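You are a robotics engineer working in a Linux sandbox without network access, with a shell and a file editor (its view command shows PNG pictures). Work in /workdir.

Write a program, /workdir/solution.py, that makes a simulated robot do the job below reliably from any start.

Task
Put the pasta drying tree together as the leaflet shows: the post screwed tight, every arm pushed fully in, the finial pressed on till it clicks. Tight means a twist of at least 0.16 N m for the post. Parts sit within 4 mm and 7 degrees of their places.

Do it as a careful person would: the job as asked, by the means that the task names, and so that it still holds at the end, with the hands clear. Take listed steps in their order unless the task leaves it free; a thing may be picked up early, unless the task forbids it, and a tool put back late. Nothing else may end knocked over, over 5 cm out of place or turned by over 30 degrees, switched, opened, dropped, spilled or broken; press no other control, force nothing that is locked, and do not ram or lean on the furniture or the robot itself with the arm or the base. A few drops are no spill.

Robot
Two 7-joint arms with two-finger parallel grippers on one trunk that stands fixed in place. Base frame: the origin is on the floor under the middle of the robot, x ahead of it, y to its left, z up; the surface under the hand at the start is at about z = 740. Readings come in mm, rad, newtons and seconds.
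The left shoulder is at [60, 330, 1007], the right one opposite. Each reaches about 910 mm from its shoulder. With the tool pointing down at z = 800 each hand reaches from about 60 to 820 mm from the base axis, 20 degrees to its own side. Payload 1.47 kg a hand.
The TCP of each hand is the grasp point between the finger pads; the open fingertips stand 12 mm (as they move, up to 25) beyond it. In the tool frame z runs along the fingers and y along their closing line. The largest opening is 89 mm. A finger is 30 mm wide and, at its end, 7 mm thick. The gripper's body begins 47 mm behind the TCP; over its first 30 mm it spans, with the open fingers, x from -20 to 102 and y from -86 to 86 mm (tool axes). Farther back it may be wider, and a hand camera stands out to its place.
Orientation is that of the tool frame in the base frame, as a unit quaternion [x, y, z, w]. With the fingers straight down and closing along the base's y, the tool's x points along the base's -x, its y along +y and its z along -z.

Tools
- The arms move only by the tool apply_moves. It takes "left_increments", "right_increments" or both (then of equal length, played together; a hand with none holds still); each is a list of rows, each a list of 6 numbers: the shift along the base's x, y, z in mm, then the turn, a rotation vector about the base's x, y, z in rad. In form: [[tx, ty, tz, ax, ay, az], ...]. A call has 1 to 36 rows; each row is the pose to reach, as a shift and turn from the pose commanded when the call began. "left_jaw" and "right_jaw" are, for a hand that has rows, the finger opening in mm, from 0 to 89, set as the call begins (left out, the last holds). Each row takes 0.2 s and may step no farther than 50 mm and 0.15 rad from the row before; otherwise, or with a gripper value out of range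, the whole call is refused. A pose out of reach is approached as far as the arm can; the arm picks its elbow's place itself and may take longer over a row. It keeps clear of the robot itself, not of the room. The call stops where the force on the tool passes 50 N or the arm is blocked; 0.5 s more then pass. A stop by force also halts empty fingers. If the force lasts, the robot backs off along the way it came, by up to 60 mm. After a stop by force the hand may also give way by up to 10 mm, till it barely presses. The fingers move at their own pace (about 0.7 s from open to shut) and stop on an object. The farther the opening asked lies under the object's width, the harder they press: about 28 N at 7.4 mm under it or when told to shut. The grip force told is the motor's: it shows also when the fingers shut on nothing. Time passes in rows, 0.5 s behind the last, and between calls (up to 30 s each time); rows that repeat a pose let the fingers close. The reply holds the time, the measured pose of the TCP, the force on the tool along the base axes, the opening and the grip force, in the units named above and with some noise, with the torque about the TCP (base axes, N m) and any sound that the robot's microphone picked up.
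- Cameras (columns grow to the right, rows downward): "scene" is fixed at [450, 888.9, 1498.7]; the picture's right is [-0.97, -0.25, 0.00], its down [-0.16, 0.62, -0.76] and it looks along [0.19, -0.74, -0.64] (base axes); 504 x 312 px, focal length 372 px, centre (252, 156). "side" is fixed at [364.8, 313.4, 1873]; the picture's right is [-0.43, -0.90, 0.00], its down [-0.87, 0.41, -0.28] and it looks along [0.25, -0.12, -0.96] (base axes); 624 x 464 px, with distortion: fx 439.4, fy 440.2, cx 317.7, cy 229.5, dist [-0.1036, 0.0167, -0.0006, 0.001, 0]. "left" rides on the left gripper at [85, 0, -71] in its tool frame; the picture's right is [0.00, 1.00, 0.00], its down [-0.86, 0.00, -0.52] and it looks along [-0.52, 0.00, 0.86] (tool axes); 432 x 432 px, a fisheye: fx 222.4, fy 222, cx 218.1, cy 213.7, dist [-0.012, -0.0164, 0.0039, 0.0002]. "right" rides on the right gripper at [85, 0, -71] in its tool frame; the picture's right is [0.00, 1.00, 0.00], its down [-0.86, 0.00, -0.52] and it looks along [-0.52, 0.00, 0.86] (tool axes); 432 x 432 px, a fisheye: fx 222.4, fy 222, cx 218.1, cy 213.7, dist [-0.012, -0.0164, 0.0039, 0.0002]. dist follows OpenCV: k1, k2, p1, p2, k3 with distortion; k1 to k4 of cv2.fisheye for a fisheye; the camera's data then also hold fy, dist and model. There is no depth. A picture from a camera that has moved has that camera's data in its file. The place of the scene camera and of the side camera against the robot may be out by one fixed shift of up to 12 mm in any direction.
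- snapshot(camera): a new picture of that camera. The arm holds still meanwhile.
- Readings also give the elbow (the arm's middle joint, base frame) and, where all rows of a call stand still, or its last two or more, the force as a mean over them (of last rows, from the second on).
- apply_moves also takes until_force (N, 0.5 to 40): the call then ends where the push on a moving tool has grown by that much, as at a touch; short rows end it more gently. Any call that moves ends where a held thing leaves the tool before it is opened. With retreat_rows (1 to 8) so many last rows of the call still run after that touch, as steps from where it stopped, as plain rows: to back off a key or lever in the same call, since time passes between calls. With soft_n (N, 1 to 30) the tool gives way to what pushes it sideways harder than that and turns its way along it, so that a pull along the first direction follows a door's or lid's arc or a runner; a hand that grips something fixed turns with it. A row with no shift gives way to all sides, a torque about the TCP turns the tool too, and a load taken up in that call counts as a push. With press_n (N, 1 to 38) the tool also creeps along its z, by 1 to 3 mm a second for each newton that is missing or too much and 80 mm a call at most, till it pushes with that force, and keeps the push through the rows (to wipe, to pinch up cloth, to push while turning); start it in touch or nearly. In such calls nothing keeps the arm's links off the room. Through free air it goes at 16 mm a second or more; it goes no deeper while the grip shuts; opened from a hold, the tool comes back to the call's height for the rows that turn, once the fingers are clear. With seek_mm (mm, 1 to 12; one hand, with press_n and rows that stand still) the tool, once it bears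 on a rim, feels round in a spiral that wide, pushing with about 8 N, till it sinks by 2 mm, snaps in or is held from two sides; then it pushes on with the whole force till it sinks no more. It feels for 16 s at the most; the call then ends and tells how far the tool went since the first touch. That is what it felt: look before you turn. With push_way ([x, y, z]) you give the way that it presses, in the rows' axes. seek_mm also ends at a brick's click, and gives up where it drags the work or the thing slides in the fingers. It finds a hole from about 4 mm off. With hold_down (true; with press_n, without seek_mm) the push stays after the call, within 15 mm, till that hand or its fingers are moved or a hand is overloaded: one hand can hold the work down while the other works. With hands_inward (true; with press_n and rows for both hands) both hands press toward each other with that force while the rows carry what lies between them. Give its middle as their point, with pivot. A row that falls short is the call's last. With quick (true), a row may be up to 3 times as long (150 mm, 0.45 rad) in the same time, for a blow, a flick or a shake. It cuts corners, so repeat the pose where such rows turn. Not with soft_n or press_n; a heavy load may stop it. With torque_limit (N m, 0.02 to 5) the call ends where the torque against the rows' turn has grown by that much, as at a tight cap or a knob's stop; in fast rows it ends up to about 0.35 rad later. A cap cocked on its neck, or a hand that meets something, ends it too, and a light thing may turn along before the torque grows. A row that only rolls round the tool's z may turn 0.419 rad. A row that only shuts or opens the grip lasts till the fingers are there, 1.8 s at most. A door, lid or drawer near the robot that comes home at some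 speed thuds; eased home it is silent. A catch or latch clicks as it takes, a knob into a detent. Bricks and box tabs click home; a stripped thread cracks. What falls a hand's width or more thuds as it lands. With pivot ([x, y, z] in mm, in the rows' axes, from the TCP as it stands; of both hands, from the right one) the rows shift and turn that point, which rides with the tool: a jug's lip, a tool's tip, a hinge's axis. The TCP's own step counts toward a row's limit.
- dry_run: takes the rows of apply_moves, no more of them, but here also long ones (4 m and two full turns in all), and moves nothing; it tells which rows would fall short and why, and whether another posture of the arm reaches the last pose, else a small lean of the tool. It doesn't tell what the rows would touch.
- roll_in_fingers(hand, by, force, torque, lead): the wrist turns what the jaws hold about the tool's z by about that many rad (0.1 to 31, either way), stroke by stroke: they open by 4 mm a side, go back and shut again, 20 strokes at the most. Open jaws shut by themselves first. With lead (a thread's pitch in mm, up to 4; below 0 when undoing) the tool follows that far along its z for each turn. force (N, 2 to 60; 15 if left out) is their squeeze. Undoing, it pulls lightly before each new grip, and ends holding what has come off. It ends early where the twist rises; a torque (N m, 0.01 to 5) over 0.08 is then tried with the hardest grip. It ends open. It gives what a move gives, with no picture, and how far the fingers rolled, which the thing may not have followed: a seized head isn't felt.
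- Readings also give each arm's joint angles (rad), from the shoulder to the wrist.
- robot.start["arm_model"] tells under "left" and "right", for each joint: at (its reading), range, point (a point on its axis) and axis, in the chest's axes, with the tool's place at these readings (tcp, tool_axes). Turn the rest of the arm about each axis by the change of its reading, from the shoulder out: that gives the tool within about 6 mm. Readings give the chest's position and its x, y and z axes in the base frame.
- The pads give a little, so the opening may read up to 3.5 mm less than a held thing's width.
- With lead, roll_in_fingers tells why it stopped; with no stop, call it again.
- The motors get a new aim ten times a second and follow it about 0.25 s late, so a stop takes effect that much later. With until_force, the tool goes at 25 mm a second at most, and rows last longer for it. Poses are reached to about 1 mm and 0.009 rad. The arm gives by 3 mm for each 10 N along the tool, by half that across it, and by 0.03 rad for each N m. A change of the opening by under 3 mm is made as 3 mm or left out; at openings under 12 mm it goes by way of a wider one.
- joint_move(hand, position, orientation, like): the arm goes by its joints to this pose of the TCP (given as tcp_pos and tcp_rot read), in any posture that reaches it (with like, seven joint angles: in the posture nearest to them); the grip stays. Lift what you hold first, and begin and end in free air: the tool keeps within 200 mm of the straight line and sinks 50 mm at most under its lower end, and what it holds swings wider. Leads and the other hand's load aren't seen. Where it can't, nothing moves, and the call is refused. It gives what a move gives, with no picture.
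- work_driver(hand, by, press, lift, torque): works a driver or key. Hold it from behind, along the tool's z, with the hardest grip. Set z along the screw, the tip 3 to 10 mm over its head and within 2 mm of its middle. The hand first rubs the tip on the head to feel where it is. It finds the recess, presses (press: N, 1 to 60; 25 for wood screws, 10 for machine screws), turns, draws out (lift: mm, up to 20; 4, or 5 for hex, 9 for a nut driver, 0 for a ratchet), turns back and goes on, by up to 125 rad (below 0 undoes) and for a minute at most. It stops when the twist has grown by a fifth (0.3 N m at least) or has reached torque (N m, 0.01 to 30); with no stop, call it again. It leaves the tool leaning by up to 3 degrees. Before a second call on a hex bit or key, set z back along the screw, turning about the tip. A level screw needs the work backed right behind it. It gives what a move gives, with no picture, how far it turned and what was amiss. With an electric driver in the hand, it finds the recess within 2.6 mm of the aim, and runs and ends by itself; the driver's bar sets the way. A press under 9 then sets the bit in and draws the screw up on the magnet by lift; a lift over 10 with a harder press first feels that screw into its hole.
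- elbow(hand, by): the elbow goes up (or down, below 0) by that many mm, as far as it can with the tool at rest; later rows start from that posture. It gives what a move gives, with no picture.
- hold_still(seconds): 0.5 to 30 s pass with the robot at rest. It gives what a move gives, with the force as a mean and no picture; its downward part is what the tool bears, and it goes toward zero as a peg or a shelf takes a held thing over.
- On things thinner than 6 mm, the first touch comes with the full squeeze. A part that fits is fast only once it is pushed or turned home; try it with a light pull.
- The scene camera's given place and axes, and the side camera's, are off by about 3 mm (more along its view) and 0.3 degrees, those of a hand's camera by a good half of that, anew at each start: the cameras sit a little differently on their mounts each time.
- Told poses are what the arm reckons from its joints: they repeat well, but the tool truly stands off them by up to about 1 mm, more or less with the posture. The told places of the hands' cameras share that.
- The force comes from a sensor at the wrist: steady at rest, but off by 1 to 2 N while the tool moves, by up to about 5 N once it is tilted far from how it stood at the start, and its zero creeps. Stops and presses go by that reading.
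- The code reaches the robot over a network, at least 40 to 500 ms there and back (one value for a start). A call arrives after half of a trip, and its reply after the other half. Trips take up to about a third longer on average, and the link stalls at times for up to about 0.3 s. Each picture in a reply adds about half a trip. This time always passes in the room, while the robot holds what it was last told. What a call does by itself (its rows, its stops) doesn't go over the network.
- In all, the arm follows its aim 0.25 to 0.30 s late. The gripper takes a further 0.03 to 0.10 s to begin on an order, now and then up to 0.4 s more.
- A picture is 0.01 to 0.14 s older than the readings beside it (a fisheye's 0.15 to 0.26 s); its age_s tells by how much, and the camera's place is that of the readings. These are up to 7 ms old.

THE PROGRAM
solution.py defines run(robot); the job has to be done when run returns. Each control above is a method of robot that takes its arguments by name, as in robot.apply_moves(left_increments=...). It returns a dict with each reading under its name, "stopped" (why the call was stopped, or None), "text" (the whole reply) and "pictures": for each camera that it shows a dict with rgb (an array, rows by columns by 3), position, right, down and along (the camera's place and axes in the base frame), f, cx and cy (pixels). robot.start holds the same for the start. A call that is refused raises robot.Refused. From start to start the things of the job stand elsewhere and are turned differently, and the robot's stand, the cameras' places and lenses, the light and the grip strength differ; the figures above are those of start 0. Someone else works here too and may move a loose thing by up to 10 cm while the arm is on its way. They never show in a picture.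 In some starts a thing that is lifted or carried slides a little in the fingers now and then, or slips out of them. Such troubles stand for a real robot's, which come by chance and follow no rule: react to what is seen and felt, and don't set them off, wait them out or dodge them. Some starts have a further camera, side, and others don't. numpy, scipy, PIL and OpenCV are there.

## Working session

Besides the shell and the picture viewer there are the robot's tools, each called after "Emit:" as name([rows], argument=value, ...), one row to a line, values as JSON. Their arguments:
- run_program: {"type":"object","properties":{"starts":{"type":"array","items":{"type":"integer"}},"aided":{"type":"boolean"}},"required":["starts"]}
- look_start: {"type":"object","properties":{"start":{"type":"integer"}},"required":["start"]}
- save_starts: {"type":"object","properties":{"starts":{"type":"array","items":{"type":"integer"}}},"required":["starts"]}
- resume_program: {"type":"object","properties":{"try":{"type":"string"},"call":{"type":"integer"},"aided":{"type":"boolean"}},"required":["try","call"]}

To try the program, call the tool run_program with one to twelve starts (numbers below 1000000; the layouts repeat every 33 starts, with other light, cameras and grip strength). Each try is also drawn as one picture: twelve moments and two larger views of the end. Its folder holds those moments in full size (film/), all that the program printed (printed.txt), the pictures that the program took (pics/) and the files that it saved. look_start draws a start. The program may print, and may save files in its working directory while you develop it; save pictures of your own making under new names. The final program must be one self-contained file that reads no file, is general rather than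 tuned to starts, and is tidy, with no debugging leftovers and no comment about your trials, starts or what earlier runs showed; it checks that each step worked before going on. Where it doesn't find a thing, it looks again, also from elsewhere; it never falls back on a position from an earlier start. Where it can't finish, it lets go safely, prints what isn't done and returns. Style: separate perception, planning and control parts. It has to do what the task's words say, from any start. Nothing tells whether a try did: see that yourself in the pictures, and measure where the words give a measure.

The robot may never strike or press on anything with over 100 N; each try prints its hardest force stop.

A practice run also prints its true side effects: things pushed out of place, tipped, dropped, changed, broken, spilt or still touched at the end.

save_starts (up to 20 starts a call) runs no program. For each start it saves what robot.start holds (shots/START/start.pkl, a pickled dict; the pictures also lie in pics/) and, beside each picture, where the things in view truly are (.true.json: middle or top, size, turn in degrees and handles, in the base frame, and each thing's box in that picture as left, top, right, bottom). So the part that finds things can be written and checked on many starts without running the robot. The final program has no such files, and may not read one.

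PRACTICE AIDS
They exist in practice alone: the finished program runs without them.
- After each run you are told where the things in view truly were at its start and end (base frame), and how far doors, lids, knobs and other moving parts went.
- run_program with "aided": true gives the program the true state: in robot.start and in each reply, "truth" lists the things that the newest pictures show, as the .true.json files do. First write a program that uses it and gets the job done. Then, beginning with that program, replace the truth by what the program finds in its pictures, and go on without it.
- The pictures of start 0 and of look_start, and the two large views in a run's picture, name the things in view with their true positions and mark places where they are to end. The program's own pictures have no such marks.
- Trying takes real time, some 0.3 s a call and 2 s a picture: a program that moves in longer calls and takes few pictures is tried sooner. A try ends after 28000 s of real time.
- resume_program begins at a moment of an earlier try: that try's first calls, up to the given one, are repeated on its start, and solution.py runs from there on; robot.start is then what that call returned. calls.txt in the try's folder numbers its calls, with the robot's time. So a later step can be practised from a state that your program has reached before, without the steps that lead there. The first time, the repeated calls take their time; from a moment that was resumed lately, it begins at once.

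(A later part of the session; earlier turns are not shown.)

```bash
cd /workdir && n=$(grep -n "does not go into" runs/024_start21/log.txt | head -1 | cut -d: -f1) && sed -n "$((n-62)),$((n+110))p" runs/024_start21/log.txt | grep -v "^\[[0-9 ]*\]   [LR] \(J\|1 \|2 \)" | grep -v snap | cut -c1-135
```

```text
[361 675]   L 3 [ 540.7   -3.8 1092.9] F [ 0.  -0.2  0.2] Tz -0.01 w 60.1  
[361 675] GRASP left arm [559.5 154.1 756.7] tilt 45 drop 11 sense -1 cost 1.6
[366 690]   L 3 [565.2 206.7 819.5] F [0.  0.1 0.3] Tz -0.02 w 27.9  
[367 690]     fit arm share 0.94 moved [ 4.2 12.   0. ] turn 1.0 at [555.   87.7 770. ] ERR [ 2.3  1.2 10.7]
[369 696]   L 16 [565.3 199.1 769.7] F [ 0.  -0.2  0.6] Tz -0.02 w 27.9 until_=4  
[372 700]   L 4 [565.9 217.3 844. ] F [ 0.1 -0.2  0.2] Tz -0.05 w 12.1  
[376 706]     fit base share 1.00 moved [ 3.  -3.1  0. ] turn 0.0 at [542.6  -9.1 740. ] ERR [ 3.6 -1.1  0. ]
[376 706]     fit head share 0.90 moved [-1.8  0.3  0. ] turn 0.0 at [540.8  -8.7 876. ] ERR [ 1.8 -0.7  0. ]
[378 711]   R 10 [ 540.9   -8.3 1042.3] F [-0.9  0.2  0.2] Tz 0.01 w 61.6 until_=4  
[379 711]     fit head share 0.91 moved [-0.4  0.1  0. ] turn 0.0 at [540.3  -8.6 876. ] ERR [ 1.3 -0.6  0. ]
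[383 717]   R 3 [ 540.9   -8.4 1042.4] F [-1.2  1.   0.3] Tz 0.01 w 42.0  
[385 720]   L 7 [ 555.7  166.3 1025.9] F [ 0.  -0.1  0.2] Tz -0.02 w 12.1  
[386 722]   L 4 [ 552.9  134.6 1026.2] F [ 0.  -0.1  0.4] Tz -0.02 w 12.1  
[387 722]     fit head share 0.59 moved [ 1.4 -0.1  0. ] turn 0.0 at [541.8  -8.7 876. ] ERR [ 1.8 -0.7  0. ]
[387 722]     fit arm share 0.00 moved [-0.3  0.  -0. ] turn 0.1 at [ 542.7   24.7 1007.9] ERR [ 0.9 -0.7 10.8]
[387 722]     hole 6 turn -1.1 rise -0.2 share 0.57
[389 726]   L 28 [ 556.9  120.6 1026.4] F [-0.2  0.3  0.3] Tz -0.04 w 12.1 until_=5 STOP stopped in row 12 (left hand): the force on th
[389 726]     short 28.8 arm
[391 728]     fit head share 0.62 moved [ 0.1 -0.   0. ] turn 0.0 at [541.9  -8.8 876. ] ERR [ 1.9 -0.8  0. ]
[391 728]     fit arm share 0.00 moved [-0.1 -1.1  8.5] turn 4.4 at [ 544.5   22.8 1015.5] ERR [ 1.3 -0.9 13.3]
[391 728]     hole 6 turn -1.2 rise 0.6 share 0.61
[393 732]   L 28 [ 558.   119.9 1026.2] F [-0.2  0.5  0.5] Tz -0.04 w 12.1 until_=5 STOP stopped in row 12 (left hand): the force on th
[393 732]     short 29.5 arm
[395 736]   L 26 [ 559.2  120.4 1026.7] F [-0.2  0.7  0.5] Tz -0.04 w 12.1 until_=5 STOP stopped in row 10 (left hand): the force on th
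[395 736]     short 29.6 arm
[397 740]   L 26 [ 558.7  117.9 1027. ] F [0.  1.5 0.8] Tz -0.04 w 12.1 until_=5 STOP stopped in row 10 (left hand): the force on the t
[397 740]     short 28.0 arm
[398 742]   L 3 [ 559.5  125.6 1025.9] F [ 0.1 -0.2  0.3] Tz -0.04 w 12.1  
[399 744]   L 26 [ 558.6  119.8 1026.4] F [-0.4  0.6  0.5] Tz -0.06 w 12.1 until_=5 STOP stopped in row 10 (left hand): the force on th
[399 744]     short 28.5 arm
[400 746]   L 3 [ 559.8  123.4 1025.8] F [0.2 0.  0.2] Tz -0.03 w 12.1  
[401 748]   L 26 [ 559.   116.  1027.3] F [0.  0.  0.4] Tz -0.04 w 12.1 until_=5 STOP stopped in row 11 (left hand): the force on the t
[401 748]     short 26.6 arm
[402 750]   L 3 [ 559.4  125.2 1025.4] F [ 0.  -0.2  0.3] Tz -0.02 w 12.1  
[403 753]   L 26 [ 558.1  118.9 1025.4] F [-0.4  0.7  0.4] Tz -0.06 w 12.1 until_=5 STOP stopped in row 10 (left hand): the force on th
[403 753]     short 27.1 arm
[403 753] >>> Setback: the arm does not go into its hole.
[403 753] == take_stock
[405 756]   L 9 [ 566.4  299.2 1025.5] F [-0.2 -0.2  0.3] Tz -0.01 w 11.7  
[407 759]   R 3 [ 541.7  -13.8 1086.4] F [-1.1  0.5 -0.5] Tz -0.01 w 60.1  
[410 762]     armpattern 356 was 353 [0.3 0.2 0.4 0.3 0.3 0.2]
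[410 762] == fit_arm
[413 768]     fit base share 1.00 moved [ 0.9 -0.2  0. ] turn 0.0 at [542.7  -8.9 740. ] ERR [ 3.7 -0.9  0. ]
[413 768]     fit head share 0.91 moved [-2.   0.5  0. ] turn 0.0 at [540.7  -8.5 876. ] ERR [ 1.7 -0.5  0. ]
[415 772]   R 10 [ 540.6   -8.3 1042.1] F [-1.   0.3  0.4] Tz 0.02 w 60.1 until_=4  
[416 772]     fit head share 0.81 moved [-0.  -0.1  0. ] turn 0.0 at [540.6  -8.5 876. ] ERR [ 1.6 -0.5  0. ]
[422 782]   L 7 [ 555.6  166.7 1025.9] F [0.  0.1 0.2] Tz -0.02 w 11.7  
[423 783]   L 4 [ 553.1  134.2 1025.9] F [ 0.1 -0.1  0.4] Tz -0.03 w 11.7  
[424 783]     fit head share 0.61 moved [ 1.1 -0.1  0. ] turn 0.0 at [541.7  -8.6 876. ] ERR [ 1.7 -0.6  0. ]
[424 783]     fit arm share 0.00 moved [-0.2  0.  -0. ] turn 0.1 at [ 543.5   24.1 1007.7] ERR [0.4 0.8 8.7]
[424 783]     hole 6 turn -1.3 rise -0.8 share 0.74
[426 788]   L 28 [ 556.4  123.  1025.9] F [-0.1  0.4  0.4] Tz -0.03 w 11.7 until_=5 STOP stopped in row 11 (left hand): the force on th
[426 788]     short 31.0 arm
[428 789]     fit head share 0.61 moved [ 0.3 -0.   0. ] turn 0.0 at [542.   -8.7 876. ] ERR [ 2.  -0.7  0. ]
[428 789]     fit arm share 1.00 moved [  0.6   3.1 -13.8] turn 7.1 at [545.8  27.4 993.4] ERR [1.4 2.3 4.5]
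[428 789]     hole 6 turn -4.2 rise 1.9 share 0.57
[429 791]   L 4 [ 569.3  136.7 1027.2] F [ 0.1 -0.2  0.5] Tz -0.04 w 11.7  
[430 795]   L 29 [ 563.1  107.7 1027.5] F [-0.8 -0.4  0.1] Tz 0.0 w 11.7 until_=5 STOP stopped in row 16 (left hand): the force on the 
[430 795]     short 15.8 arm
[431 796]   L 5 [ 563.1  105.6 1027.7] F [0.1 6.  0.5] Tz -0.06 w 12.1 press_=7  
[434 802]   L 26 [ 562.8  106.7 1027.3] F [-0.7  0.   0.1] Tz -0.07 w 11.7 until_=5 STOP stopped in row 13 (left hand): the force on th
[434 802]     short 14.4 arm
[435 804]   L 5 [ 563.5  104.2 1027.9] F [-0.9  6.4  0.9] Tz -0.14 w 12.1 press_=7  
[438 810]   L 26 [ 563.   105.2 1028.2] F [-0.4  0.5  0.4] Tz -0.07 w 11.7 until_=5 STOP stopped in row 13 (left hand): the force on th
[438 810]     short 13.8 arm
[439 812]   L 5 [ 563.2  103.1 1028.7] F [-0.4  6.1  1.3] Tz -0.14 w 12.1 press_=7  
[440 813]   L 3 [ 565.5  121.1 1027.1] F [-0.2 -0.1  0.6] Tz -0.01 w 11.7  
[442 817]   L 26 [ 562.9  105.4 1027.8] F [-0.1  0.5  0.2] Tz -0.02 w 11.7 until_=5 STOP stopped in row 13 (left hand): the force on th
[442 817]     short 12.6 arm
[443 819]   L 5 [ 563.2  104.  1028.4] F [0.  6.2 2.3] Tz -0.1 w 11.7 press_=7  
[444 821]   L 3 [ 564.6  119.8 1027.4] F [0.  0.  0.5] Tz -0.02 w 11.7  
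[446 825]   L 26 [ 563.2  103.1 1028.8] F [-0.4  0.8  0.9] Tz -0.04 w 12.1 until_=5 STOP stopped in row 13 (left hand): the force on th
[446 825]     short 12.2 arm
[447 827]   L 5 [ 563.3  101.7 1029.1] F [0.2 6.4 2.3] Tz -0.13 w 12.1 press_=7  
[448 828]   L 3 [ 565.1  121.7 1026.7] F [0.1 0.  0.7] Tz -0.05 w 11.7  
[450 833]   L 27 [ 566.   119.4 1026.7] F [0.  0.5 0.1] Tz -0.08 w 11.7 until_=5 STOP stopped in row 12 (left hand): the force on the t
[450 833]     short 26.6 arm
[450 833] >>> Setback: the arm does not go into its hole.
[450 833] == take_stock
[452 836]   L 9 [ 568.9  297.2 1026.3] F [ 0.  -0.2  0.3] Tz -0.04 w 11.7  
[454 839]   R 3 [ 541.7  -15.5 1086.4] F [-1.4  0.1  0.3] Tz -0.01 w 60.1  
[457 842]     armpattern 354 was 350 [0.3 0.1 0.5 0.3 0.3 0.2]
[459 847]   L 3 [695.8 395.9 805.7] F [0.2 0.1 0.6] Tz -0.05 w 11.7  
[460 849]   L 18 [696.3 395.  782.8] F [ 0.4 -0.1  1.1] Tz -0.04 w 11.7 until_=3 STOP stopped in row 9 (left hand): the force on the to
[463 853] == fit_arm
[463 853] GRASP left arm [694.2 362.7 760. ] tilt 45 drop 11 sense -1 cost 1.1
[466 856]     fit arm share 0.96 moved [ 1.9 -3.1  0. ] turn 0.2 at [691.6 279.7 760. ] ERR [ 1.8 -0.4  0. ]
[468 862]   L 16 [697.8 392.8 777.3] F [0.1 0.1 0.7] Tz -0.05 w 29.7 until_=4  
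[471 866]   L 4 [697.5 423.1 843.7] F [0.2 0.2 0.5] Tz -0.06 w 11.7  
[474 872]     fit base share 1.00 moved [ 0.6 -0.3  0. ] turn 0.0 at [542.6  -8.9 740. ] ERR [ 3.6 -0.9  0. ]
[474 872]     fit head share 0.89 moved [-2.   0.1  0. ] turn 0.0 at [540.6  -8.8 876. ] ERR [ 1.6 -0.8  0. ]
[476 876]   R 10 [ 540.9   -9.4 1041.6] F [-1.2  0.2  0.7] Tz 0.01 w 60.1 until_=4  
[477 876]     fit head share 0.82 moved [0.  0.4 0. ] turn 0.0 at [540.6  -8.5 876. ] ERR [ 1.6 -0.5  0. ]
[483 885]   L 7 [ 555.8  169.6 1024.3] F [-0.2  0.2  0.5] Tz -0.01 w 11.7  
[484 887]   L 4 [ 553.1  137.4 1024.8] F [0.  0.1 0.5] Tz -0.04 w 11.7  
```

```bash
cd /workdir && n=$(grep -n "no clear way" runs/024_start14/log.txt | head -1 | cut -d: -f1) && sed -n "$((n-48)),$((n+50))p" runs/024_start14/log.txt | grep -v "^\[[0-9 ]*\]   [LR] \(1 \|2 \)" | grep -v snap | cut -c1-135
```

```text
[481 910]   R 6 [ 475.1 -182.8 1092.8] F [ 0.2  0.3 -0.1] Tz -0.01 w 30.1  
[482 910]     fit arm share 0.97 moved [-0.   2.8  0.1] turn 0.9 at [ 541.6   11.  1023.6] ERR [ 1.9  1.3 -2. ]
[482 910]     protrusion 7 -2.8
[482 910] >>> Arm 8 is in its hole.
[482 910] == look_over
[484 913]   L 3 [ 543.1    1.5 1085.4] F [0.2 0.  1. ] Tz 0.01 w 60.5  
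[487 919]   R J [ 354.  -290.8 1145.5] F [ 0.2  0.1 -0.6] Tz -0.04 w 0.0   Jerr 0.01
[488 920]   L J [ 469.7   46.9 1161.3] F [ 0.3 -0.1  0.6] Tz 0.01 w 0.0   Jerr 0.08
[489 922]   L J [ 516.4    8.4 1133.3] F [0.  0.4 0.9] Tz -0.03 w 0.0   Jerr 0.01
[491 924]   L J [ 511.1  -54.3 1133.6] F [-0.3 -0.1  0.5] Tz -0.01 w 0.0   Jerr 0.07
[492 924]     fit base share 1.00 moved [0.1 0.4 0. ] turn 0.0 at [542.4  -0.4 740. ] ERR [0.4 1.6 0. ]
[492 924]     armpattern 48 was 50 [0.2 0.5 0.5 0.5 0.  0.5 0.1 0.5]
[492 924]     fit arm share 1.00 moved [ 1.  -1.3  0.1] turn 0.5 at [ 550.2   -7.7 1007.6] ERR [ 1.2 -0.8 -1.1]
[492 924]     protrusion 6 -1.6
[492 924]     fit arm share 1.00 moved [-1.3 -0.2  0. ] turn 0.2 at [532.2  -1.1 991.5] ERR [-1.   0.6 -1.1]
[492 924]     protrusion 5 -1.3
[492 924]     fit arm share 1.00 moved [ 0.1 -1.5  0. ] turn 0.0 at [543.1 -10.8 959.5] ERR [ 0.5 -1.  -1.1]
[492 924]     protrusion 3 -1.5
[492 924]     fit arm share 1.00 moved [-0.3  0.1  0. ] turn 0.5 at [535.4   5.7 943.5] ERR [-0.4  2.1 -1.1]
[492 924]     protrusion 2 -0.3
[492 924]     fit arm share 0.00 moved [0. 0. 0.] turn 0.0 at [548.4   6.4 975.5] ERR [ 1.7  1.3 -1.1]
[492 924]     protrusion 4 0.0
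[492 924]     fit arm share 1.00 moved [ 0.  0. -0.] turn 0.3 at [536.5  -7.1 911.5] ERR [-0.5 -0.3 -0.1]
[492 924]     protrusion 0 0.0
[492 924]     fit arm share 1.00 moved [-0.5 -0.1 -0. ] turn 1.0 at [550.9   0.1 927.5] ERR [ 1.2  0.8 -1.2]
[492 924]     protrusion 1 0.5
[492 924]     fit arm share 0.99 moved [-0.3 -0.  -0. ] turn 0.4 at [ 541.5    8.6 1023.5] ERR [ 0.1  1.8 -1.1]
[492 924]     protrusion 7 0.0
[492 924] == fit_finial
[492 924] GRASP left finial [455.2 127.8 758. ] tilt 30 drop 11 sense 0 cost 1.7
[493 930]   L J [ 382.4  166.9 1003.7] F [-0.1  0.6  0.7] Tz -0.02 w 0.0   Jerr 0.03
[494 932]   L J [459.8 226.2 857.4] F [-0.6  0.5  0.7] Tz -0.02 w 0.0   Jerr 0.02
[495 934]   L J [436.5 138.7 843.2] F [-0.1  0.9  0.6] Tz -0.06 w 0.0   Jerr 0.17
[498 936]     fit finial share 0.94 moved [0.9 0.2 0. ] turn 0.0 at [456.1 128.  740. ] ERR [0.1 0.  0. ]
[500 942]   L 15 [451.9 130.5 781.8] F [-0.2  0.9  0.8] Tz -0.05 w 56.0 until_=4  
[503 946]   L 4 [435.3 139.1 843.9] F [-0.7  0.7  0.7] Tz -0.04 w 32.0  
[503 946] >>> Setback: the left arm has no clear way.
[503 946] == take_stock
[505 946]     armpattern 50 was 49 [0.2 0.1 0.2 0.5 0.1 0.1 0.3 0.5]
[505 946] == fit_finial
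[505 946] >>> Setback: the left arm has no clear way.
[505 946] == take_stock
[507 946]     armpattern 50 was 50 [0.2 0.1 0.2 0.5 0.1 0.1 0.3 0.5]
[508 957]   L J [422.6 295.5 935.1] F [0.2 0.3 0.5] Tz -0.04 w 32.0   Jerr 0.02
[509 959]   L J [476.5 197.4 856.2] F [-0.3  0.6  0.8] Tz -0.05 w 32.0   Jerr 0.03
[510 961]   L 4 [475.8 197.5 809.9] F [-0.1  0.1  0.8] Tz -0.02 w 32.0  
[511 964]   L 18 [475.5 197.1 781.3] F [0.1 0.3 0.8] Tz -0.02 w 32.0 until_=3 STOP stopped in row 13 (left hand): the force on the tool
[513 967]   L 3 [469.4 194.7 804.4] F [0.2 0.2 0.6] Tz -0.01 w 49.6  
[514 968] == fit_finial
[514 968] GRASP left finial [480. 200. 758.] tilt 15 drop 11 sense 0 cost 1.0
[515 972]   L J [376.3 423.4 899.8] F [ 0.5 -0.2  1.2] Tz 0.03 w 49.6   Jerr 0.01
[516 975]   L J [483.4 211.8 843.1] F [0.  0.2 1.2] Tz 0.01 w 49.6   Jerr 0.01
[519 978]     fit finial share 0.98 moved [-0.3 -0.2  0. ] turn 0.0 at [479.7 199.8 740. ] ERR [-0.3  0.8  0. ]
[521 983]   L 15 [481.4 204.2 780.8] F [0.  0.5 1.3] Tz 0.02 w 55.7 until_=4  
[524 988]   L 3 [483.1 212.9 842.9] F [0.  0.2 0.9] Tz 0.01 w 32.0  
[525 990]   L J [ 482.9  213.1 1002.5] F [0.4 0.1 1.3] Tz -0.02 w 32.0   Jerr 0.02
[526 991]   L J [ 492.2  127.  1133.3] F [0.3 0.2 1.2] Tz 0.0 w 32.0   Jerr 0.12
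[527 993]   L J [ 540.8    3.8 1117.4] F [0.2 0.4 1. ] Tz 0.0 w 32.0   Jerr 0.04
[528 993]     fit base share 1.00 moved [ 0.8 -2.1  0. ] turn 0.0 at [543.2  -2.4 740. ] ERR [ 1.2 -0.4  0. ]
[530 996]   L 4 [ 530.3   45.4 1108.4] F [0.2 0.  1.2] Tz 0.0 w 32.0  
[531 996]     fit finial share 0.91 moved [-0.2 -0.1  0.3] turn 0.0 at [ 531.4   40.6 1068. ] ERR [ 0.4 -0.4 -0. ]
[531 996]     fit finial share 0.97 moved [-0.4 -0.1  6.9] turn 0.0 at [ 531.3   40.5 1068.6] ERR [ 0.2 -0.5  0.6]
[531 996]     fit finial share 0.90 moved [-0.3 -0.1 12.8] turn 0.0 at [ 531.3   40.5 1068.5] ERR [ 0.3 -0.5  0.5]
[531 996]     fit finial share 0.00 moved [-0.1 -0.   1.6] turn 0.0 at [ 531.5   40.6 1051.3] ERR [  0.5  -0.4 -16.7]
[531 996]     fit finial share 0.97 moved [-0.3 -0.1  0.9] turn 0.3 at [ 531.3   40.5 1068.6] ERR [ 0.3 -0.4  0.6]
[531 996]     fit head share 0.95 moved [-1.2  0.5  0. ] turn 0.0 at [542.1  -1.9 876. ] ERR [0.1 0.1 0. ]
[532 998]   L 3 [ 541.2    2.9 1108.4] F [0.2 0.6 1.1] Tz -0.01 w 32.0  
[533 1003]   L 26 [ 541.2    2.4 1079.8] F [-0.1  0.6  2.1] Tz 0.0 w 32.0 until_=4 STOP stopped in row 19 (left hand): the force on the
[533 1003]     short 1.9 finial
[534 1005]   L 5 [ 541.4    2.3 1079.5] F [-0.9  1.2  9.8] Tz 0.0 w 32.0 press_=10  
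[535 1007] >>> The finial has clicked.
```

```bash
cd /workdir && cat dev/replay.py | head -50; sed -n 1,200p dev/mock.py | cut -c1-220
```

```text
# python3 replay.py RUN n1 n2 ... : replays with the run's own solution.py and draws the fits made after those calls
import sys,types,cv2,numpy as np
from common import overlay,sheet
run=sys.argv[1]; want=[int(a) for a in sys.argv[2:] if a.isdigit()]; opt=dict(a.split('=') for a in sys.argv[2:] if '=' in a)
src=open(f'/workdir/runs/{run}/solution.py').read().split('exec(compile(open("/workdir/dev/hooks.py")')[0]
M=types.ModuleType('M'); sys.modules['M']=M; exec(compile(src,'sol','exec'),M.__dict__); exec(compile(open('/workdir/dev/hooks.py').read(),'hooks','exec'),M.__dict__)
M._T['logfile']='/tmp/replay.log'; ims=[]; keep=[]
def show(n,views,shape,pose,r):
    if n in want and (shape.name==opt.get('shape',shape.name)) and not M._quiet[0]:
        v=views[0]; rgb=M._T['pic']['rgb']*(0.45+0.55*v.clear[...,None]); keep.append((n,v,shape,pose,r))
        ims.append(overlay(rgb,v,[(shape,r[0],(0,255,0)),(shape,pose,(255,0,255))],int(opt.get('size',200)),int(opt.get('sc',2)),at=r[0].point(float(opt['at'])) if 'at' in opt else None))
M._T['show']=show
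job=None
try:
    job=M.Job(M._Rec(None,run,max(want))); job.work()
except SystemExit as e: print(e)
if ims: sheet(ims,int(opt.get('nc',4)))
from common import *
LAY=pickle.load(open('/workdir/dev/layouts.pkl','rb'))
class Refused(Exception): pass
class O:
    def __init__(s,sh,pose): s.shape,s.pose,s.on,s.by=sh,pose,None,None
class Mock:
    Refused=Refused
    def __init__(m,s,log=False,move=None,drop=None):
        d=start(s); m.d=d; L=LAY[s%33]; m.L=L; m.log=log; m.t=0; m.n=0; m.npic=0; m.warn={}; m.rng=np.random.default_rng(s); m.move=move; m.drop=drop; m.grips=0
        m.obj=[O(NAMES[n],Pose(f,a)) for n,f,a,y in L['obj']]; g=lambda sh:[o for o in m.obj if o.shape is sh][0]
        m.base,m.post,m.head,m.fin=g(BASE),g(POST),g(HEAD),g(FINIAL); m.yaw=np.radians([y for n,f,a,y in L['obj'] if 'head' in n][0]+180); m.screw=0
        m.arm={h:Arm(d,h) for h in SIDES}; m.q={h:np.array(d[h+'_joint angles'],float) for h in SIDES}; m.w={h:88.7 for h in SIDES}; m.has={h:None for h in SIDES}; m.tq={h:0 for h in SIDES}; m.braced=False; m.snap=False;
        m.cam={}
        for h in SIDES:
            P=d['pictures'][h]; R,p=tool(d,h); m.cam[h]=(np.array([P[k] for k in('right','down','along')])@R,R.T@(np.array(P['position'])-p))
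        m.rests=[o.pose for o in m.obj if o.shape is DOWEL]
        m.start={**d,**m.read(),'pictures':{c:m.render(c) for c in('left','right')}|{c:None for c in('scene','side')}}
    def pose(m,h): R,p=m.arm[h].forward(m.q[h][None])[:2]; return R[0],p[0]
    def read(m,stopped=None,**k):
        r={'stopped':stopped,'clock':m.t,**k}
        for h in SIDES:
            R,p=m.pose(h); r.update({h+'_tcp_pos':p,h+'_tcp_rot':Rotation.from_matrix(R).as_quat(),h+'_joint angles':m.q[h].copy(),h+'_gripper_width':m.w[h],h+'_contact_force':np.zeros(3),h+'_ft_torque':m.tq[h]*UP})
        return r
    def render(m,c):
        P=dict(m.d['pictures'][c])
        if c in SIDES:
            R,p=m.pose(c); A=m.cam[c][0]@R.T; P.update(right=A[0],down=A[1],along=A[2],position=p+R@m.cam[c][1])
        H,W=P['rgb'].shape[:2]; P['rgb']=np.full((H,W,3),(90,115,85),np.uint8); v=View(P); u=(np.stack(np.meshgrid(np.arange(W),np.arange(H)),-1)-v.centre)/v.focal; r=length(u)+1e-9
        ray=(np.dstack([u*(np.sin(r*(1+.012*r*r+.012*r**4))/r)[...,None],np.cos(r*(1+.012*r*r+.012*r**4))]) if v.fisheye else np.dstack([u,np.ones((H,W))]))@v.axes
        t=(TABLE-v.position[2])/np.minimum(ray[...,2],-1e-3); G=v.position+ray*t[...,None]; fr,wall,sl=m.L['edges']
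        im=P['rgb'].copy(); im[(G[...,0]<fr)|(abs(G[...,1])>700)]=(60,45,45); im[G[...,0]>wall]=(190,185,170)
        polys=[]
        def add(cloud,col,bias=0):
            if ((cloud-v.position)@v.axes[2]).max()>0: polys.append((length(cloud.mean(0)-v.position)+bias,v.project(v.outline(cloud)),col))
        if m.L['leaf']:
            e,hd=m.L['leaf']; s=level(hd+np.pi/2)*210; up=LEAFLET_LEAN*level(hd)+265*UP
            add(np.array([e+a*s+b*up for a in np.linspace(-1,1,9) for b in np.linspace(0,1,9)]),(225,222,205),2000)
        for o in m.obj:
            for cl in (FITTED_DOWEL if o.shape is DOWEL and o.on else o.shape).clouds(o.pose): add(cl,(90,50,30) if o.shape is HEAD else (200,155,95),900 if o.shape is BASE else 0)
        hd=m.head.pose; dh=min(length(cl.mean(0)-v.position) for cl in HEAD.clouds(hd)[:1])
        if m.head.on:
            for z,a in zip(HOLE_HEIGHTS,HOLE_ANGLES+m.yaw):
                ar=np.linspace(0,6.28,24); M,N=head_surface(hd,a+np.arcsin(6.5*np.cos(ar)/21),z+6.5*np.sin(ar))
                if (unit(v.position-M)*N).sum(-1).min()>0: polys.append((dh-0.1,v.project(M),(25,15,10)))
        for h in SIDES:
            R,p=m.pose(h); tip,i=fingertip(m.w[h]),m.w[h]/2+.35
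            for sg in(1,-1): add(np.array(list(itertools.product((-15,15),(sg*i,sg*(i+7)),(tip-40,tip))))@R.T+p,(22,22,22),-30)
        for _,pl,col in sorted(polys,key=lambda x:-x[0]): cv2.fillPoly(im,[np.round(pl*16).astype(np.int32)],col,cv2.LINE_8,4)
        P['rgb']=np.clip(cv2.GaussianBlur(im,(0,0),0.8)+m.rng.normal(0,2,im.shape),0,255).astype(np.uint8); return P
    def snapshot(m,camera):
        m.npic+=1; P=m.render(camera); m.lastpic=P; return m.read(pictures={camera:P})
    def w_(m,k,v=None):
        if k not in m.warn: m.warn[k]=(m.n,v); m.log and print('   WARN',k,v)
    def tree(m):
        c=m.base.pose.foot
        if m.post.on: m.post.pose=Pose(at_height(c,BASE_TOP+max(0,5-m.screw/6.283*1.25)),UP)
        if m.head.on: m.head.pose=Pose(at_height(c,SHOULDER),UP)
        if m.fin.on: m.fin.pose=Pose(at_height(c,HEAD_TOP),UP)
        for o in m.obj:
            if o.shape is DOWEL and o.on:
                u=level(m.yaw+HOLE_ANGLES[o.on-1]); o.pose=Pose(at_height(c,SHOULDER+HOLE_HEIGHTS[o.on-1])+u*o.r,unit(u-0.033*UP))
    def setq(m,h,q):
        R0,p0=m.pose(h); m.q[h]=q; R,p=m.pose(h); o=m.has[h]; a=turn_vector(R@R0.T)[2]
        if (q<m.arm[h].low-0.15).any() or (q>m.arm[h].high+0.15).any(): m.w_('joint limit '+h,q)
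        if o is m.base: o.pose=o.pose.shifted((p-p0)*(1,1,0))
        elif o is m.post and o.on: m.screw=min(m.screw-a,8*np.pi); m.tq[h]=-0.3 if m.screw>=8*np.pi and m.braced and a<-0.01 else 0
        elif o is m.head and o.on: m.yaw+=a
        elif o and o.shape is DOWEL and o.on: o.r=max(ARM_START,o.r+(p-p0)@o.pose.axis)
        elif o: o.pose=o.by.moved(R,p)
        m.tree()
        if m.move and o is None:
            t=m.move[0](m)
            if length(t.pose.point(t.shape.length/2)-p)<m.move[1]:
                for _ in range(200):
                    c=t.pose.shifted(level(m.rng.uniform(0,6.3))*m.rng.uniform(40,100)); B=part_balls(t.shape,c) if t.shape is not BASE else np.array([[*c.point(13),95]])
                    if c.foot[0]>m.L['edges'][0]+60 and all(so.gap(B).min()>10 for x in m.obj if x is not t for so in Part(x.shape,x.pose).solids(0)): t.pose=c; break
                m.move=None
        if m.drop and o and not o.on and m.grips==m.drop and p[2]>m.zg+60 and o is not m.base:
            c=o.pose.point(o.shape.length/2); u=level(m.rng.uniform(0,6.3))
            for k in range(200):
                q_=Pose(at_height(c+m.rng.normal(0,10+k,3),TABLE+o.shape.radius)-u*o.shape.length/2,u)
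                if q_.foot[0]>m.L['edges'][0]+60 and all(so.gap(part_balls(o.shape,q_)).min()>8 for x in m.obj if x is not o for so in Part(x.shape,x.pose).solids(0)) and all(length(r.point(80)-q_.point(o.shape.length/2)
            o.pose=q_; m.has[h]=None; m.w[h]=0; m.drop=None
        B=m.arm[h].balls(q[None],hand_balls(m.w[h]))[0]; ot='left' if h=='right' else 'right'; B2=m.arm[ot].balls(m.q[ot][None],hand_balls(m.w[ot]))[0]
        g=(cdist(B[:,:3],B2[:,:3])-B[:,3:]-B2[:,3]).min()
        if g<5: m.w_('arm-arm',round(g))
        if (B[:,2]-B[:,3]).min()<TABLE-.5: m.w_('table')
        Bh=part_balls(o.shape,o.pose)-(0,0,0,0.25*o.shape.radius) if o and not o.on and o is not m.base else None
        for x in m.obj:
            if x is m.has[h] or length(x.pose.foot-p)>600: continue
            so=Part(x.shape,x.pose).solids(0); g=min(s.gap(B).min() for s in so)
            if g<-1.5 and not (m.w[h]<5 and x.on and x.shape in (DOWEL,FINIAL) and g>-4): m.w_(f'{h} hits {x.shape.name}',round(g))
            if Bh is not None and not(x.on or x is m.base) and min(s.gap(Bh).min() for s in so)<-1: m.w_(f'held {o.shape.name} hits {x.shape.name}')
    def tip(m,o): return min((o.pose,o.pose.reversed(160)),key=lambda q:length((q.foot-m.base.pose.foot)[:2]))
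    def contact(m,h):
        o=m.has[h]; R,p=m.pose(h); c=m.base.pose.foot
        if o is None:
            if m.w[h]>5: return False
            f=p+R@(-15,0,25); f2=p+R@(0,0,25)
            if length((f-c)[:2])<89 and f[2]<=BASE_TOP: m.braced=True; return True
            if m.fin.on and length((f2-c)[:2])<10: return f2[2]<=HEAD_TOP+36
            e=p+R@(15,0,25)
            for x in m.obj:
                if x.shape is DOWEL and x.on:
                    d=e-x.pose.point(160)
                    if length(d)<5 and d@x.pose.axis<0: x.r=max(ARM_START,x.r+d@x.pose.axis); m.tree(); m.w_('pushed %d'%x.on,round(length(d),1)); return x.r<=ARM_START
            return bool(m.post.on) and length((f2-c)[:2])<10 and f2[2]<=m.post.pose.foot[2]+134
        if o.shape is DOWEL and m.head.on and o.pose.foot[2]>880:
            q=m.tip(o); d=q.foot-c; r=d@unit(q.axis*(1,1,0))
            if r>21: return False
            k=np.argmin(abs(q.foot[2]-SHOULDER-HOLE_HEIGHTS)); u=level(m.yaw+HOLE_ANGLES[k]); e=np.hypot(q.foot[2]-SHOULDER-HOLE_HEIGHTS[k],np.cross(u,d)[2])
            if r>19: m.err=e
            if e>2 and not o.on: m.w_(f'rim {k}',round(e,1)); return True
            return r<=ARM_START
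        for t,z,dp,tol in((m.post,771,7,1.5),(m.head,SHOULDER,24,3),(m.fin,HEAD_TOP+1,9,0.7)):
            e=length((o.pose.foot-c)[:2])
            if o is t and e<20:
                if e>tol and o.pose.foot[2]<=z+dp: m.w_('rim '+o.shape.name,round(e,1)); return True
                return o.pose.foot[2]<=z
        return np.vstack(o.shape.clouds(o.pose))[:,2].min()<=(754 if o.shape is DOWEL else TABLE)
    def jaw(m,h,w):
        R,p=m.pose(h); o=m.has[h]; c=m.base.pose.foot
        if w>m.w[h]:
            m.w[h]=w; m.has[h]=None; m.tq[h]=0
            if o and not o.on and o is not m.base:
                if o.shape is DOWEL and o.pose.foot[2]>880:
                    q=m.tip(o); o.on=1+int(np.argmin(abs(q.foot[2]-SHOULDER-HOLE_HEIGHTS))); o.r=(q.foot-c)@q.axis
                elif length((o.pose.foot-c)[:2])<4: o.on=1
                else:
                    low=np.vstack(o.shape.clouds(o.pose))[:,2].min()-(754 if o.shape is DOWEL else TABLE)
                    if low>1.5: m.w_('dropped '+o.shape.name,low)
                m.tree()
            return
        if o: return
        for x in m.obj:
            al=np.arange(0,38 if x is m.base else x.shape.length,1.); Q=x.pose.seen_from(R,p); P=Q.point(al); rad=np.where(al>26,4.,0) if x is m.base else x.shape.radius_at(al)
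            ok=(abs(P[:,0])<15)&(P[:,2]<fingertip(2*rad.max()))&(P[:,2]>-20)&(abs(P[:,1])+rad<m.w[h]/2+.5)&(rad>0)
            if ok.any() and 2*rad[ok].max()>w:
                i=np.flatnonzero(ok)[ok.sum()//2]; m.w[h]=2*rad[ok].max()-.4; m.has[h]=x
                if not x.on and x is not m.base: a=unit(Q.axis*(1,0,1)); x.by=Pose(P[i]*(1,0,1)-al[i]*a,a); x.pose=x.by.moved(R,p); m.grips+=1; m.zg=p[2]
                return
        m.w[h]=w
    def apply_moves(m,**k):
        h='left' if 'left_increments' in k else 'right'; rows=np.array(k[h+'_increments']); m.n+=1; m.t+=0.6+.2*len(rows); R0,p0=m.pose(h); stopped=None; ex={}
        st=np.diff(np.vstack([np.zeros(6),rows]),axis=0); roll=not rows[:,:5].any()
        if len(rows)>36 or length(st[:,:3]).max()>50 or length(st[:,3:]).max()>(0.419 if roll else 0.15): raise Refused('row too long')
        if h+'_jaw' in k: m.jaw(h,k[h+'_jaw'])
        if m.has[h] is None and not k.get('hold_down') and m.w[h]<5: m.braced=False
        if 'seek_mm' in k: o=m.has[h]; rows=np.array([[*(m.base.pose.foot-o.pose.foot)[:2],-z,0,0,0] for z in np.arange(0,30,.5)])
        elif 'press_n' in k:
            rows=np.array([[*(np.array(k['push_way'])*z),0,0,0] for z in np.arange(0,30,.5)])
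            if (m.fin.on or m.has[h] is m.fin) and k['press_n']>m.snapn and k['push_way'][2]<-.9:
                ex['heard']='snap'; m.snap=True
                for x in m.obj:
                    if x.shape is DOWEL and x.on in m.creep: x.r+=4
                m.tree()
        elif 'until_force' in k: rows=np.outer(np.linspace(0,1,int(length(rows[-1,:3])/(0.6 if m.has[h] or m.w[h]<5 else 8))+2)[1:],rows[-1])
        for r in rows if rows.any() else ():
            q,ok=m.arm[h].solve(m.q[h][None],(turn(r[3:])@R0)[None],(p0+r[:3])[None],1)
            for _ in range(6):
                R,p=m.arm[h].forward(q)[:2]
                if length(p[0]-p0-r[:3])<0.05: break
                q=m.arm[h].solve(q,(turn(r[3:])@R0)[None],(p0+r[:3]+(p0+r[:3]-p[0])/(length(p0+r[:3]-p[0])+1e-9)*1.6*0)[None],2)[0] if length(p[0]-p0-r[:3])>1.6 else m.fine(h,q,turn(r[3:])@R0,p0+r[:3])
            m.setq(h,q[0])
            if ('until_force' in k or 'press_n' in k) and m.contact(h): stopped='force' if 'until_force' in k else None; break
            if 'torque_limit' in k and m.tq[h]: stopped='torque'; break
        if m.log: print(m.n,h,'move',len(rows),m.pose(h)[1],round(m.w[h],1),{a:b for a,b in k.items() if 'incr' not in a},stopped)
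        return m.read(stopped,**ex)
    def fine(m,h,q,R,p):
        r,x,P,A=m.arm[h].forward(q); e=np.r_[(p-x[0])/300,turn_vector(R@r[0].T)]; J=np.hstack([np.cross(A[0],x[0]-P[0])/300,A[0]]).T
        return q+np.linalg.lstsq(J,e,rcond=1e-3)[0]
    def joint_move(m,hand,position,orientation,like):
        m.n+=1; q0=m.q[hand]; q1=np.array(like); m.t+=.6+abs(q1-q0).max()/.8
        for q in np.linspace(q0,q1,int(abs(q1-q0).max()*12)+2)[1:]: m.setq(hand,q)
        if m.log: print(m.n,hand,'joint',np.array(position),q1)
        return m.read()
    def ok(m): return m.post.on and m.screw>=8*np.pi and m.head.on and m.snap and sorted(o.on or 0 for o in m.obj if o.shape is DOWEL)==list(range(1,9)) and max(o.r for o in m.obj if o.shape is DOWEL)<ARM_START+2
if __name__=='__main__':
    import io,contextlib,traceback
    log='-v' in sys.argv; opt=dict(a.split('=') for a in sys.argv[1:] if '=' in a)
    for s in [int(a) for a in sys.argv[1:] if a.isdigit()]:
        mv=(lambda m:getattr(m,opt['move']),130) if 'move' in opt else None
        m=Mock(s,log,mv,int(opt.get('drop',0))); t0=time.time(); out=io.StringIO(); m.creep=eval(opt.get('creep','()'))
        try:
            with contextlib.redirect_stdout(sys.stdout if log else out): S.run(m)
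        except Exception: traceback.print_exc()
        msgs=[l for l in out.getvalue().split('\n') if l and not l.startswith(('Arm ','The '))]
        print(s,'OK' if m.ok() else 'FAIL',f'sim {m.t:.0f}s calls {m.n} pics {m.npic} cpu {time.time()-t0:.0f}s grips {m.grips}',m.warn,list(dict.fromkeys(msgs)),flush=True)
```

```bash
cd /workdir/dev && cat slips.py | cut -c1-250; python3 slips.py 2>&1 | cut -c1-220 | tail -50
```

```text
import re,glob,sys
for f in sorted(glob.glob('/workdir/runs/0[12][0-9]_start*/log.txt')+glob.glob('/workdir/runs/0[3-9][0-9]_start*/log.txt')):
    if f.split('/')[-2]<(sys.argv[1] if len(sys.argv)>1 else '018'): continue
    L=open(f).read().split('\n')
    for i,l in enumerate(L):
        m=re.search(r'the (\w+) slipped',l)
        if m and '>>>' in l:
            pos=re.search(r'\] +([LR] \w+) (\[.*?\])',L[i-1])
            nxt=[x for x in L[i:i+200] if 'triangulated '+m[1] in x or 'GRASP' in x]
            print(f.split('/')[-2],l.split(']')[0]+']',m[1],pos and pos[1],pos and pos[2],'->',re.sub(r'^\[.*?\] *','',nxt[0])[:75] if nxt else None)
020_start0 [248 460] arm R 4 [ 656.2 -325.9  843.5] -> triangulated arm [ 647.7 -304.8  757.4] [-28.8  94.5 -15.5] ERR [ 0.7  0.2 
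020_start15 [27 52] post L 9 [662.6 184.2 884.2] -> triangulated post [677.4 239.8 761. ] [99.9 -4.1  0. ] ERR [-0.6 -0.2  0. ]
020_start15 [62 121] post L 9 [558.1 209.8 895.3] -> triangulated post [608.8 210.5 761. ] [-97.4  22.5   0. ] ERR [-0.2 -0.5  0
020_start15 [262 477] arm R J [ 744.4 -369.5  843.3] -> triangulated arm [ 727.5 -366.   758.8] [ 2.7 98.5 17. ] ERR [ 0.5 -0.  -1.
020_start29 [26 52] post L 9 [799.4  11.  903.5] -> None
020_start3 [29 59] post L 8 [666.5 318.  884.3] -> triangulated post [672.4 334.5 761. ] [-30.6 -95.2   0. ] ERR [ 1.4 -1.5  0
020_start3 [308 594] arm L 7 [457.4 251.7 976.9] -> triangulated arm [435.8 244.5 753.3] [-25.5  96.1  10.6] ERR [-1.2 -1.5 -0.
023_start1 [129 245] arm L 4 [633.7 302.6 843.9] -> triangulated arm [628.2 292.6 759.1] [60.8 77.9 15.6] ERR [ 1.2 -0.4 -0.9]
023_start29 [26 50] post L 9 [787.7  19.4 932.8] -> triangulated post [796.9  -0.3 761. ] [ 81.  -58.7   0. ] ERR [ 0.9 -2.3  0
023_start29 [373 648] arm L 7 [ 587.   187.6 1040.9] -> None
023_start8 [214 321] post L 7 [467.4 118.6 886. ] -> triangulated post [ 503.3 -129.4  761. ] [-27.7  96.1   0. ] ERR [-7.7 23.6
023_start8 [411 662] arm R J [ 562.  -187.4  952.8] -> triangulated arm [ 572.3 -250.7  746. ] [-25.1  96.8   0. ] ERR [-0.7 -0.7 
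023_start8 [584 943] arm R J [ 587.6 -186.4 1006.1] -> triangulated arm [ 385.7 -207.5  746. ] [25.1 96.8  0. ] ERR [-1.3  0.5  0.
024_start13 [129 241] head R 2 [ 512.3  -37.3 1082. ] -> triangulated head [ 432.2 -167.5  761. ] [-43.4 -90.1   0. ] ERR [ -81.8 -1
024_start14 [27 58] post L 9 [712.4 129.2 945.7] -> triangulated post [772. 153. 761.] [  8.8 -99.6   0. ] ERR [-0.  0.  0.]
024_start14 [141 288] head R 2 [ 826.1 -183.   977.8] -> triangulated head [ 879.5 -289.8  761. ] [ 37.8 -92.6   0. ] ERR [ 1.5 -0.8
024_start14 [161 326] head R J [ 786.5 -364.3  863.2] -> triangulated head [ 820.3 -353.1  761. ] [-58.7 -80.9   0. ] ERR [ 1.3 -0.1
024_start14 [314 598] arm R 2 [ 550.1 -146.   977.1] -> triangulated arm [ 569.2 -117.   767.7] [ 0.1 99.4 10.5] ERR [ 0.2  1.  -0.
024_start17 [164 357] head R 2 [ 465.8  -75.2 1085.4] -> None
024_start18 [102 203] head L 2 [ 465.3   93.8 1084.5] -> triangulated head [ 655.3 -285.2  761. ] [-38.9  92.1   0. ] ERR [ 185.3 -3
024_start20 [90 171] head R 2 [688.  -94.6 973.7] -> triangulated head [687.8 -97.1 822.6] [  0.   0. 100.] ERR [-1.2 -2.1 -3.4]
024_start20 [226 384] arm R 2 [ 568.2 -280.6  978.3] -> triangulated arm [ 560.2 -253.1  749.5] [75.1 65.8  5.5] ERR [ 0.2 -0.1 -0.
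024_start20 [361 596] arm R 3 [ 573.9 -267.1  810.1] -> triangulated arm [ 579.4 -274.4  760. ] [-55.8  83.    0. ] ERR [ 0.4 -1.4 
024_start20 [423 691] finial R 2 [ 361.  -142.2  839.5] -> triangulated finial [ 362.4 -141.6  758. ] [  0.   0. 100.] ERR [ 0.4 -0.6 
024_start21 [16 34] head L 2 [539.6 399.9 967.7] -> triangulated head [541.3 397.1 822.3] [  0.   0. 100.] ERR [ 1.3 -0.9 -3.7]
024_start21 [238 470] arm L 2 [557.7 168.7 977.8] -> triangulated arm [559.5 154.1 756.7] [ 10.9  98.  -16.6] ERR [ 2.5  2.1 -2.
024_start21 [567 1027] finial L 2 [ 540.1   -3.9 1117.7] -> triangulated finial [ 441.8 -425.1  782. ] [98.6 16.9  0. ] ERR [604.8 -16.
```

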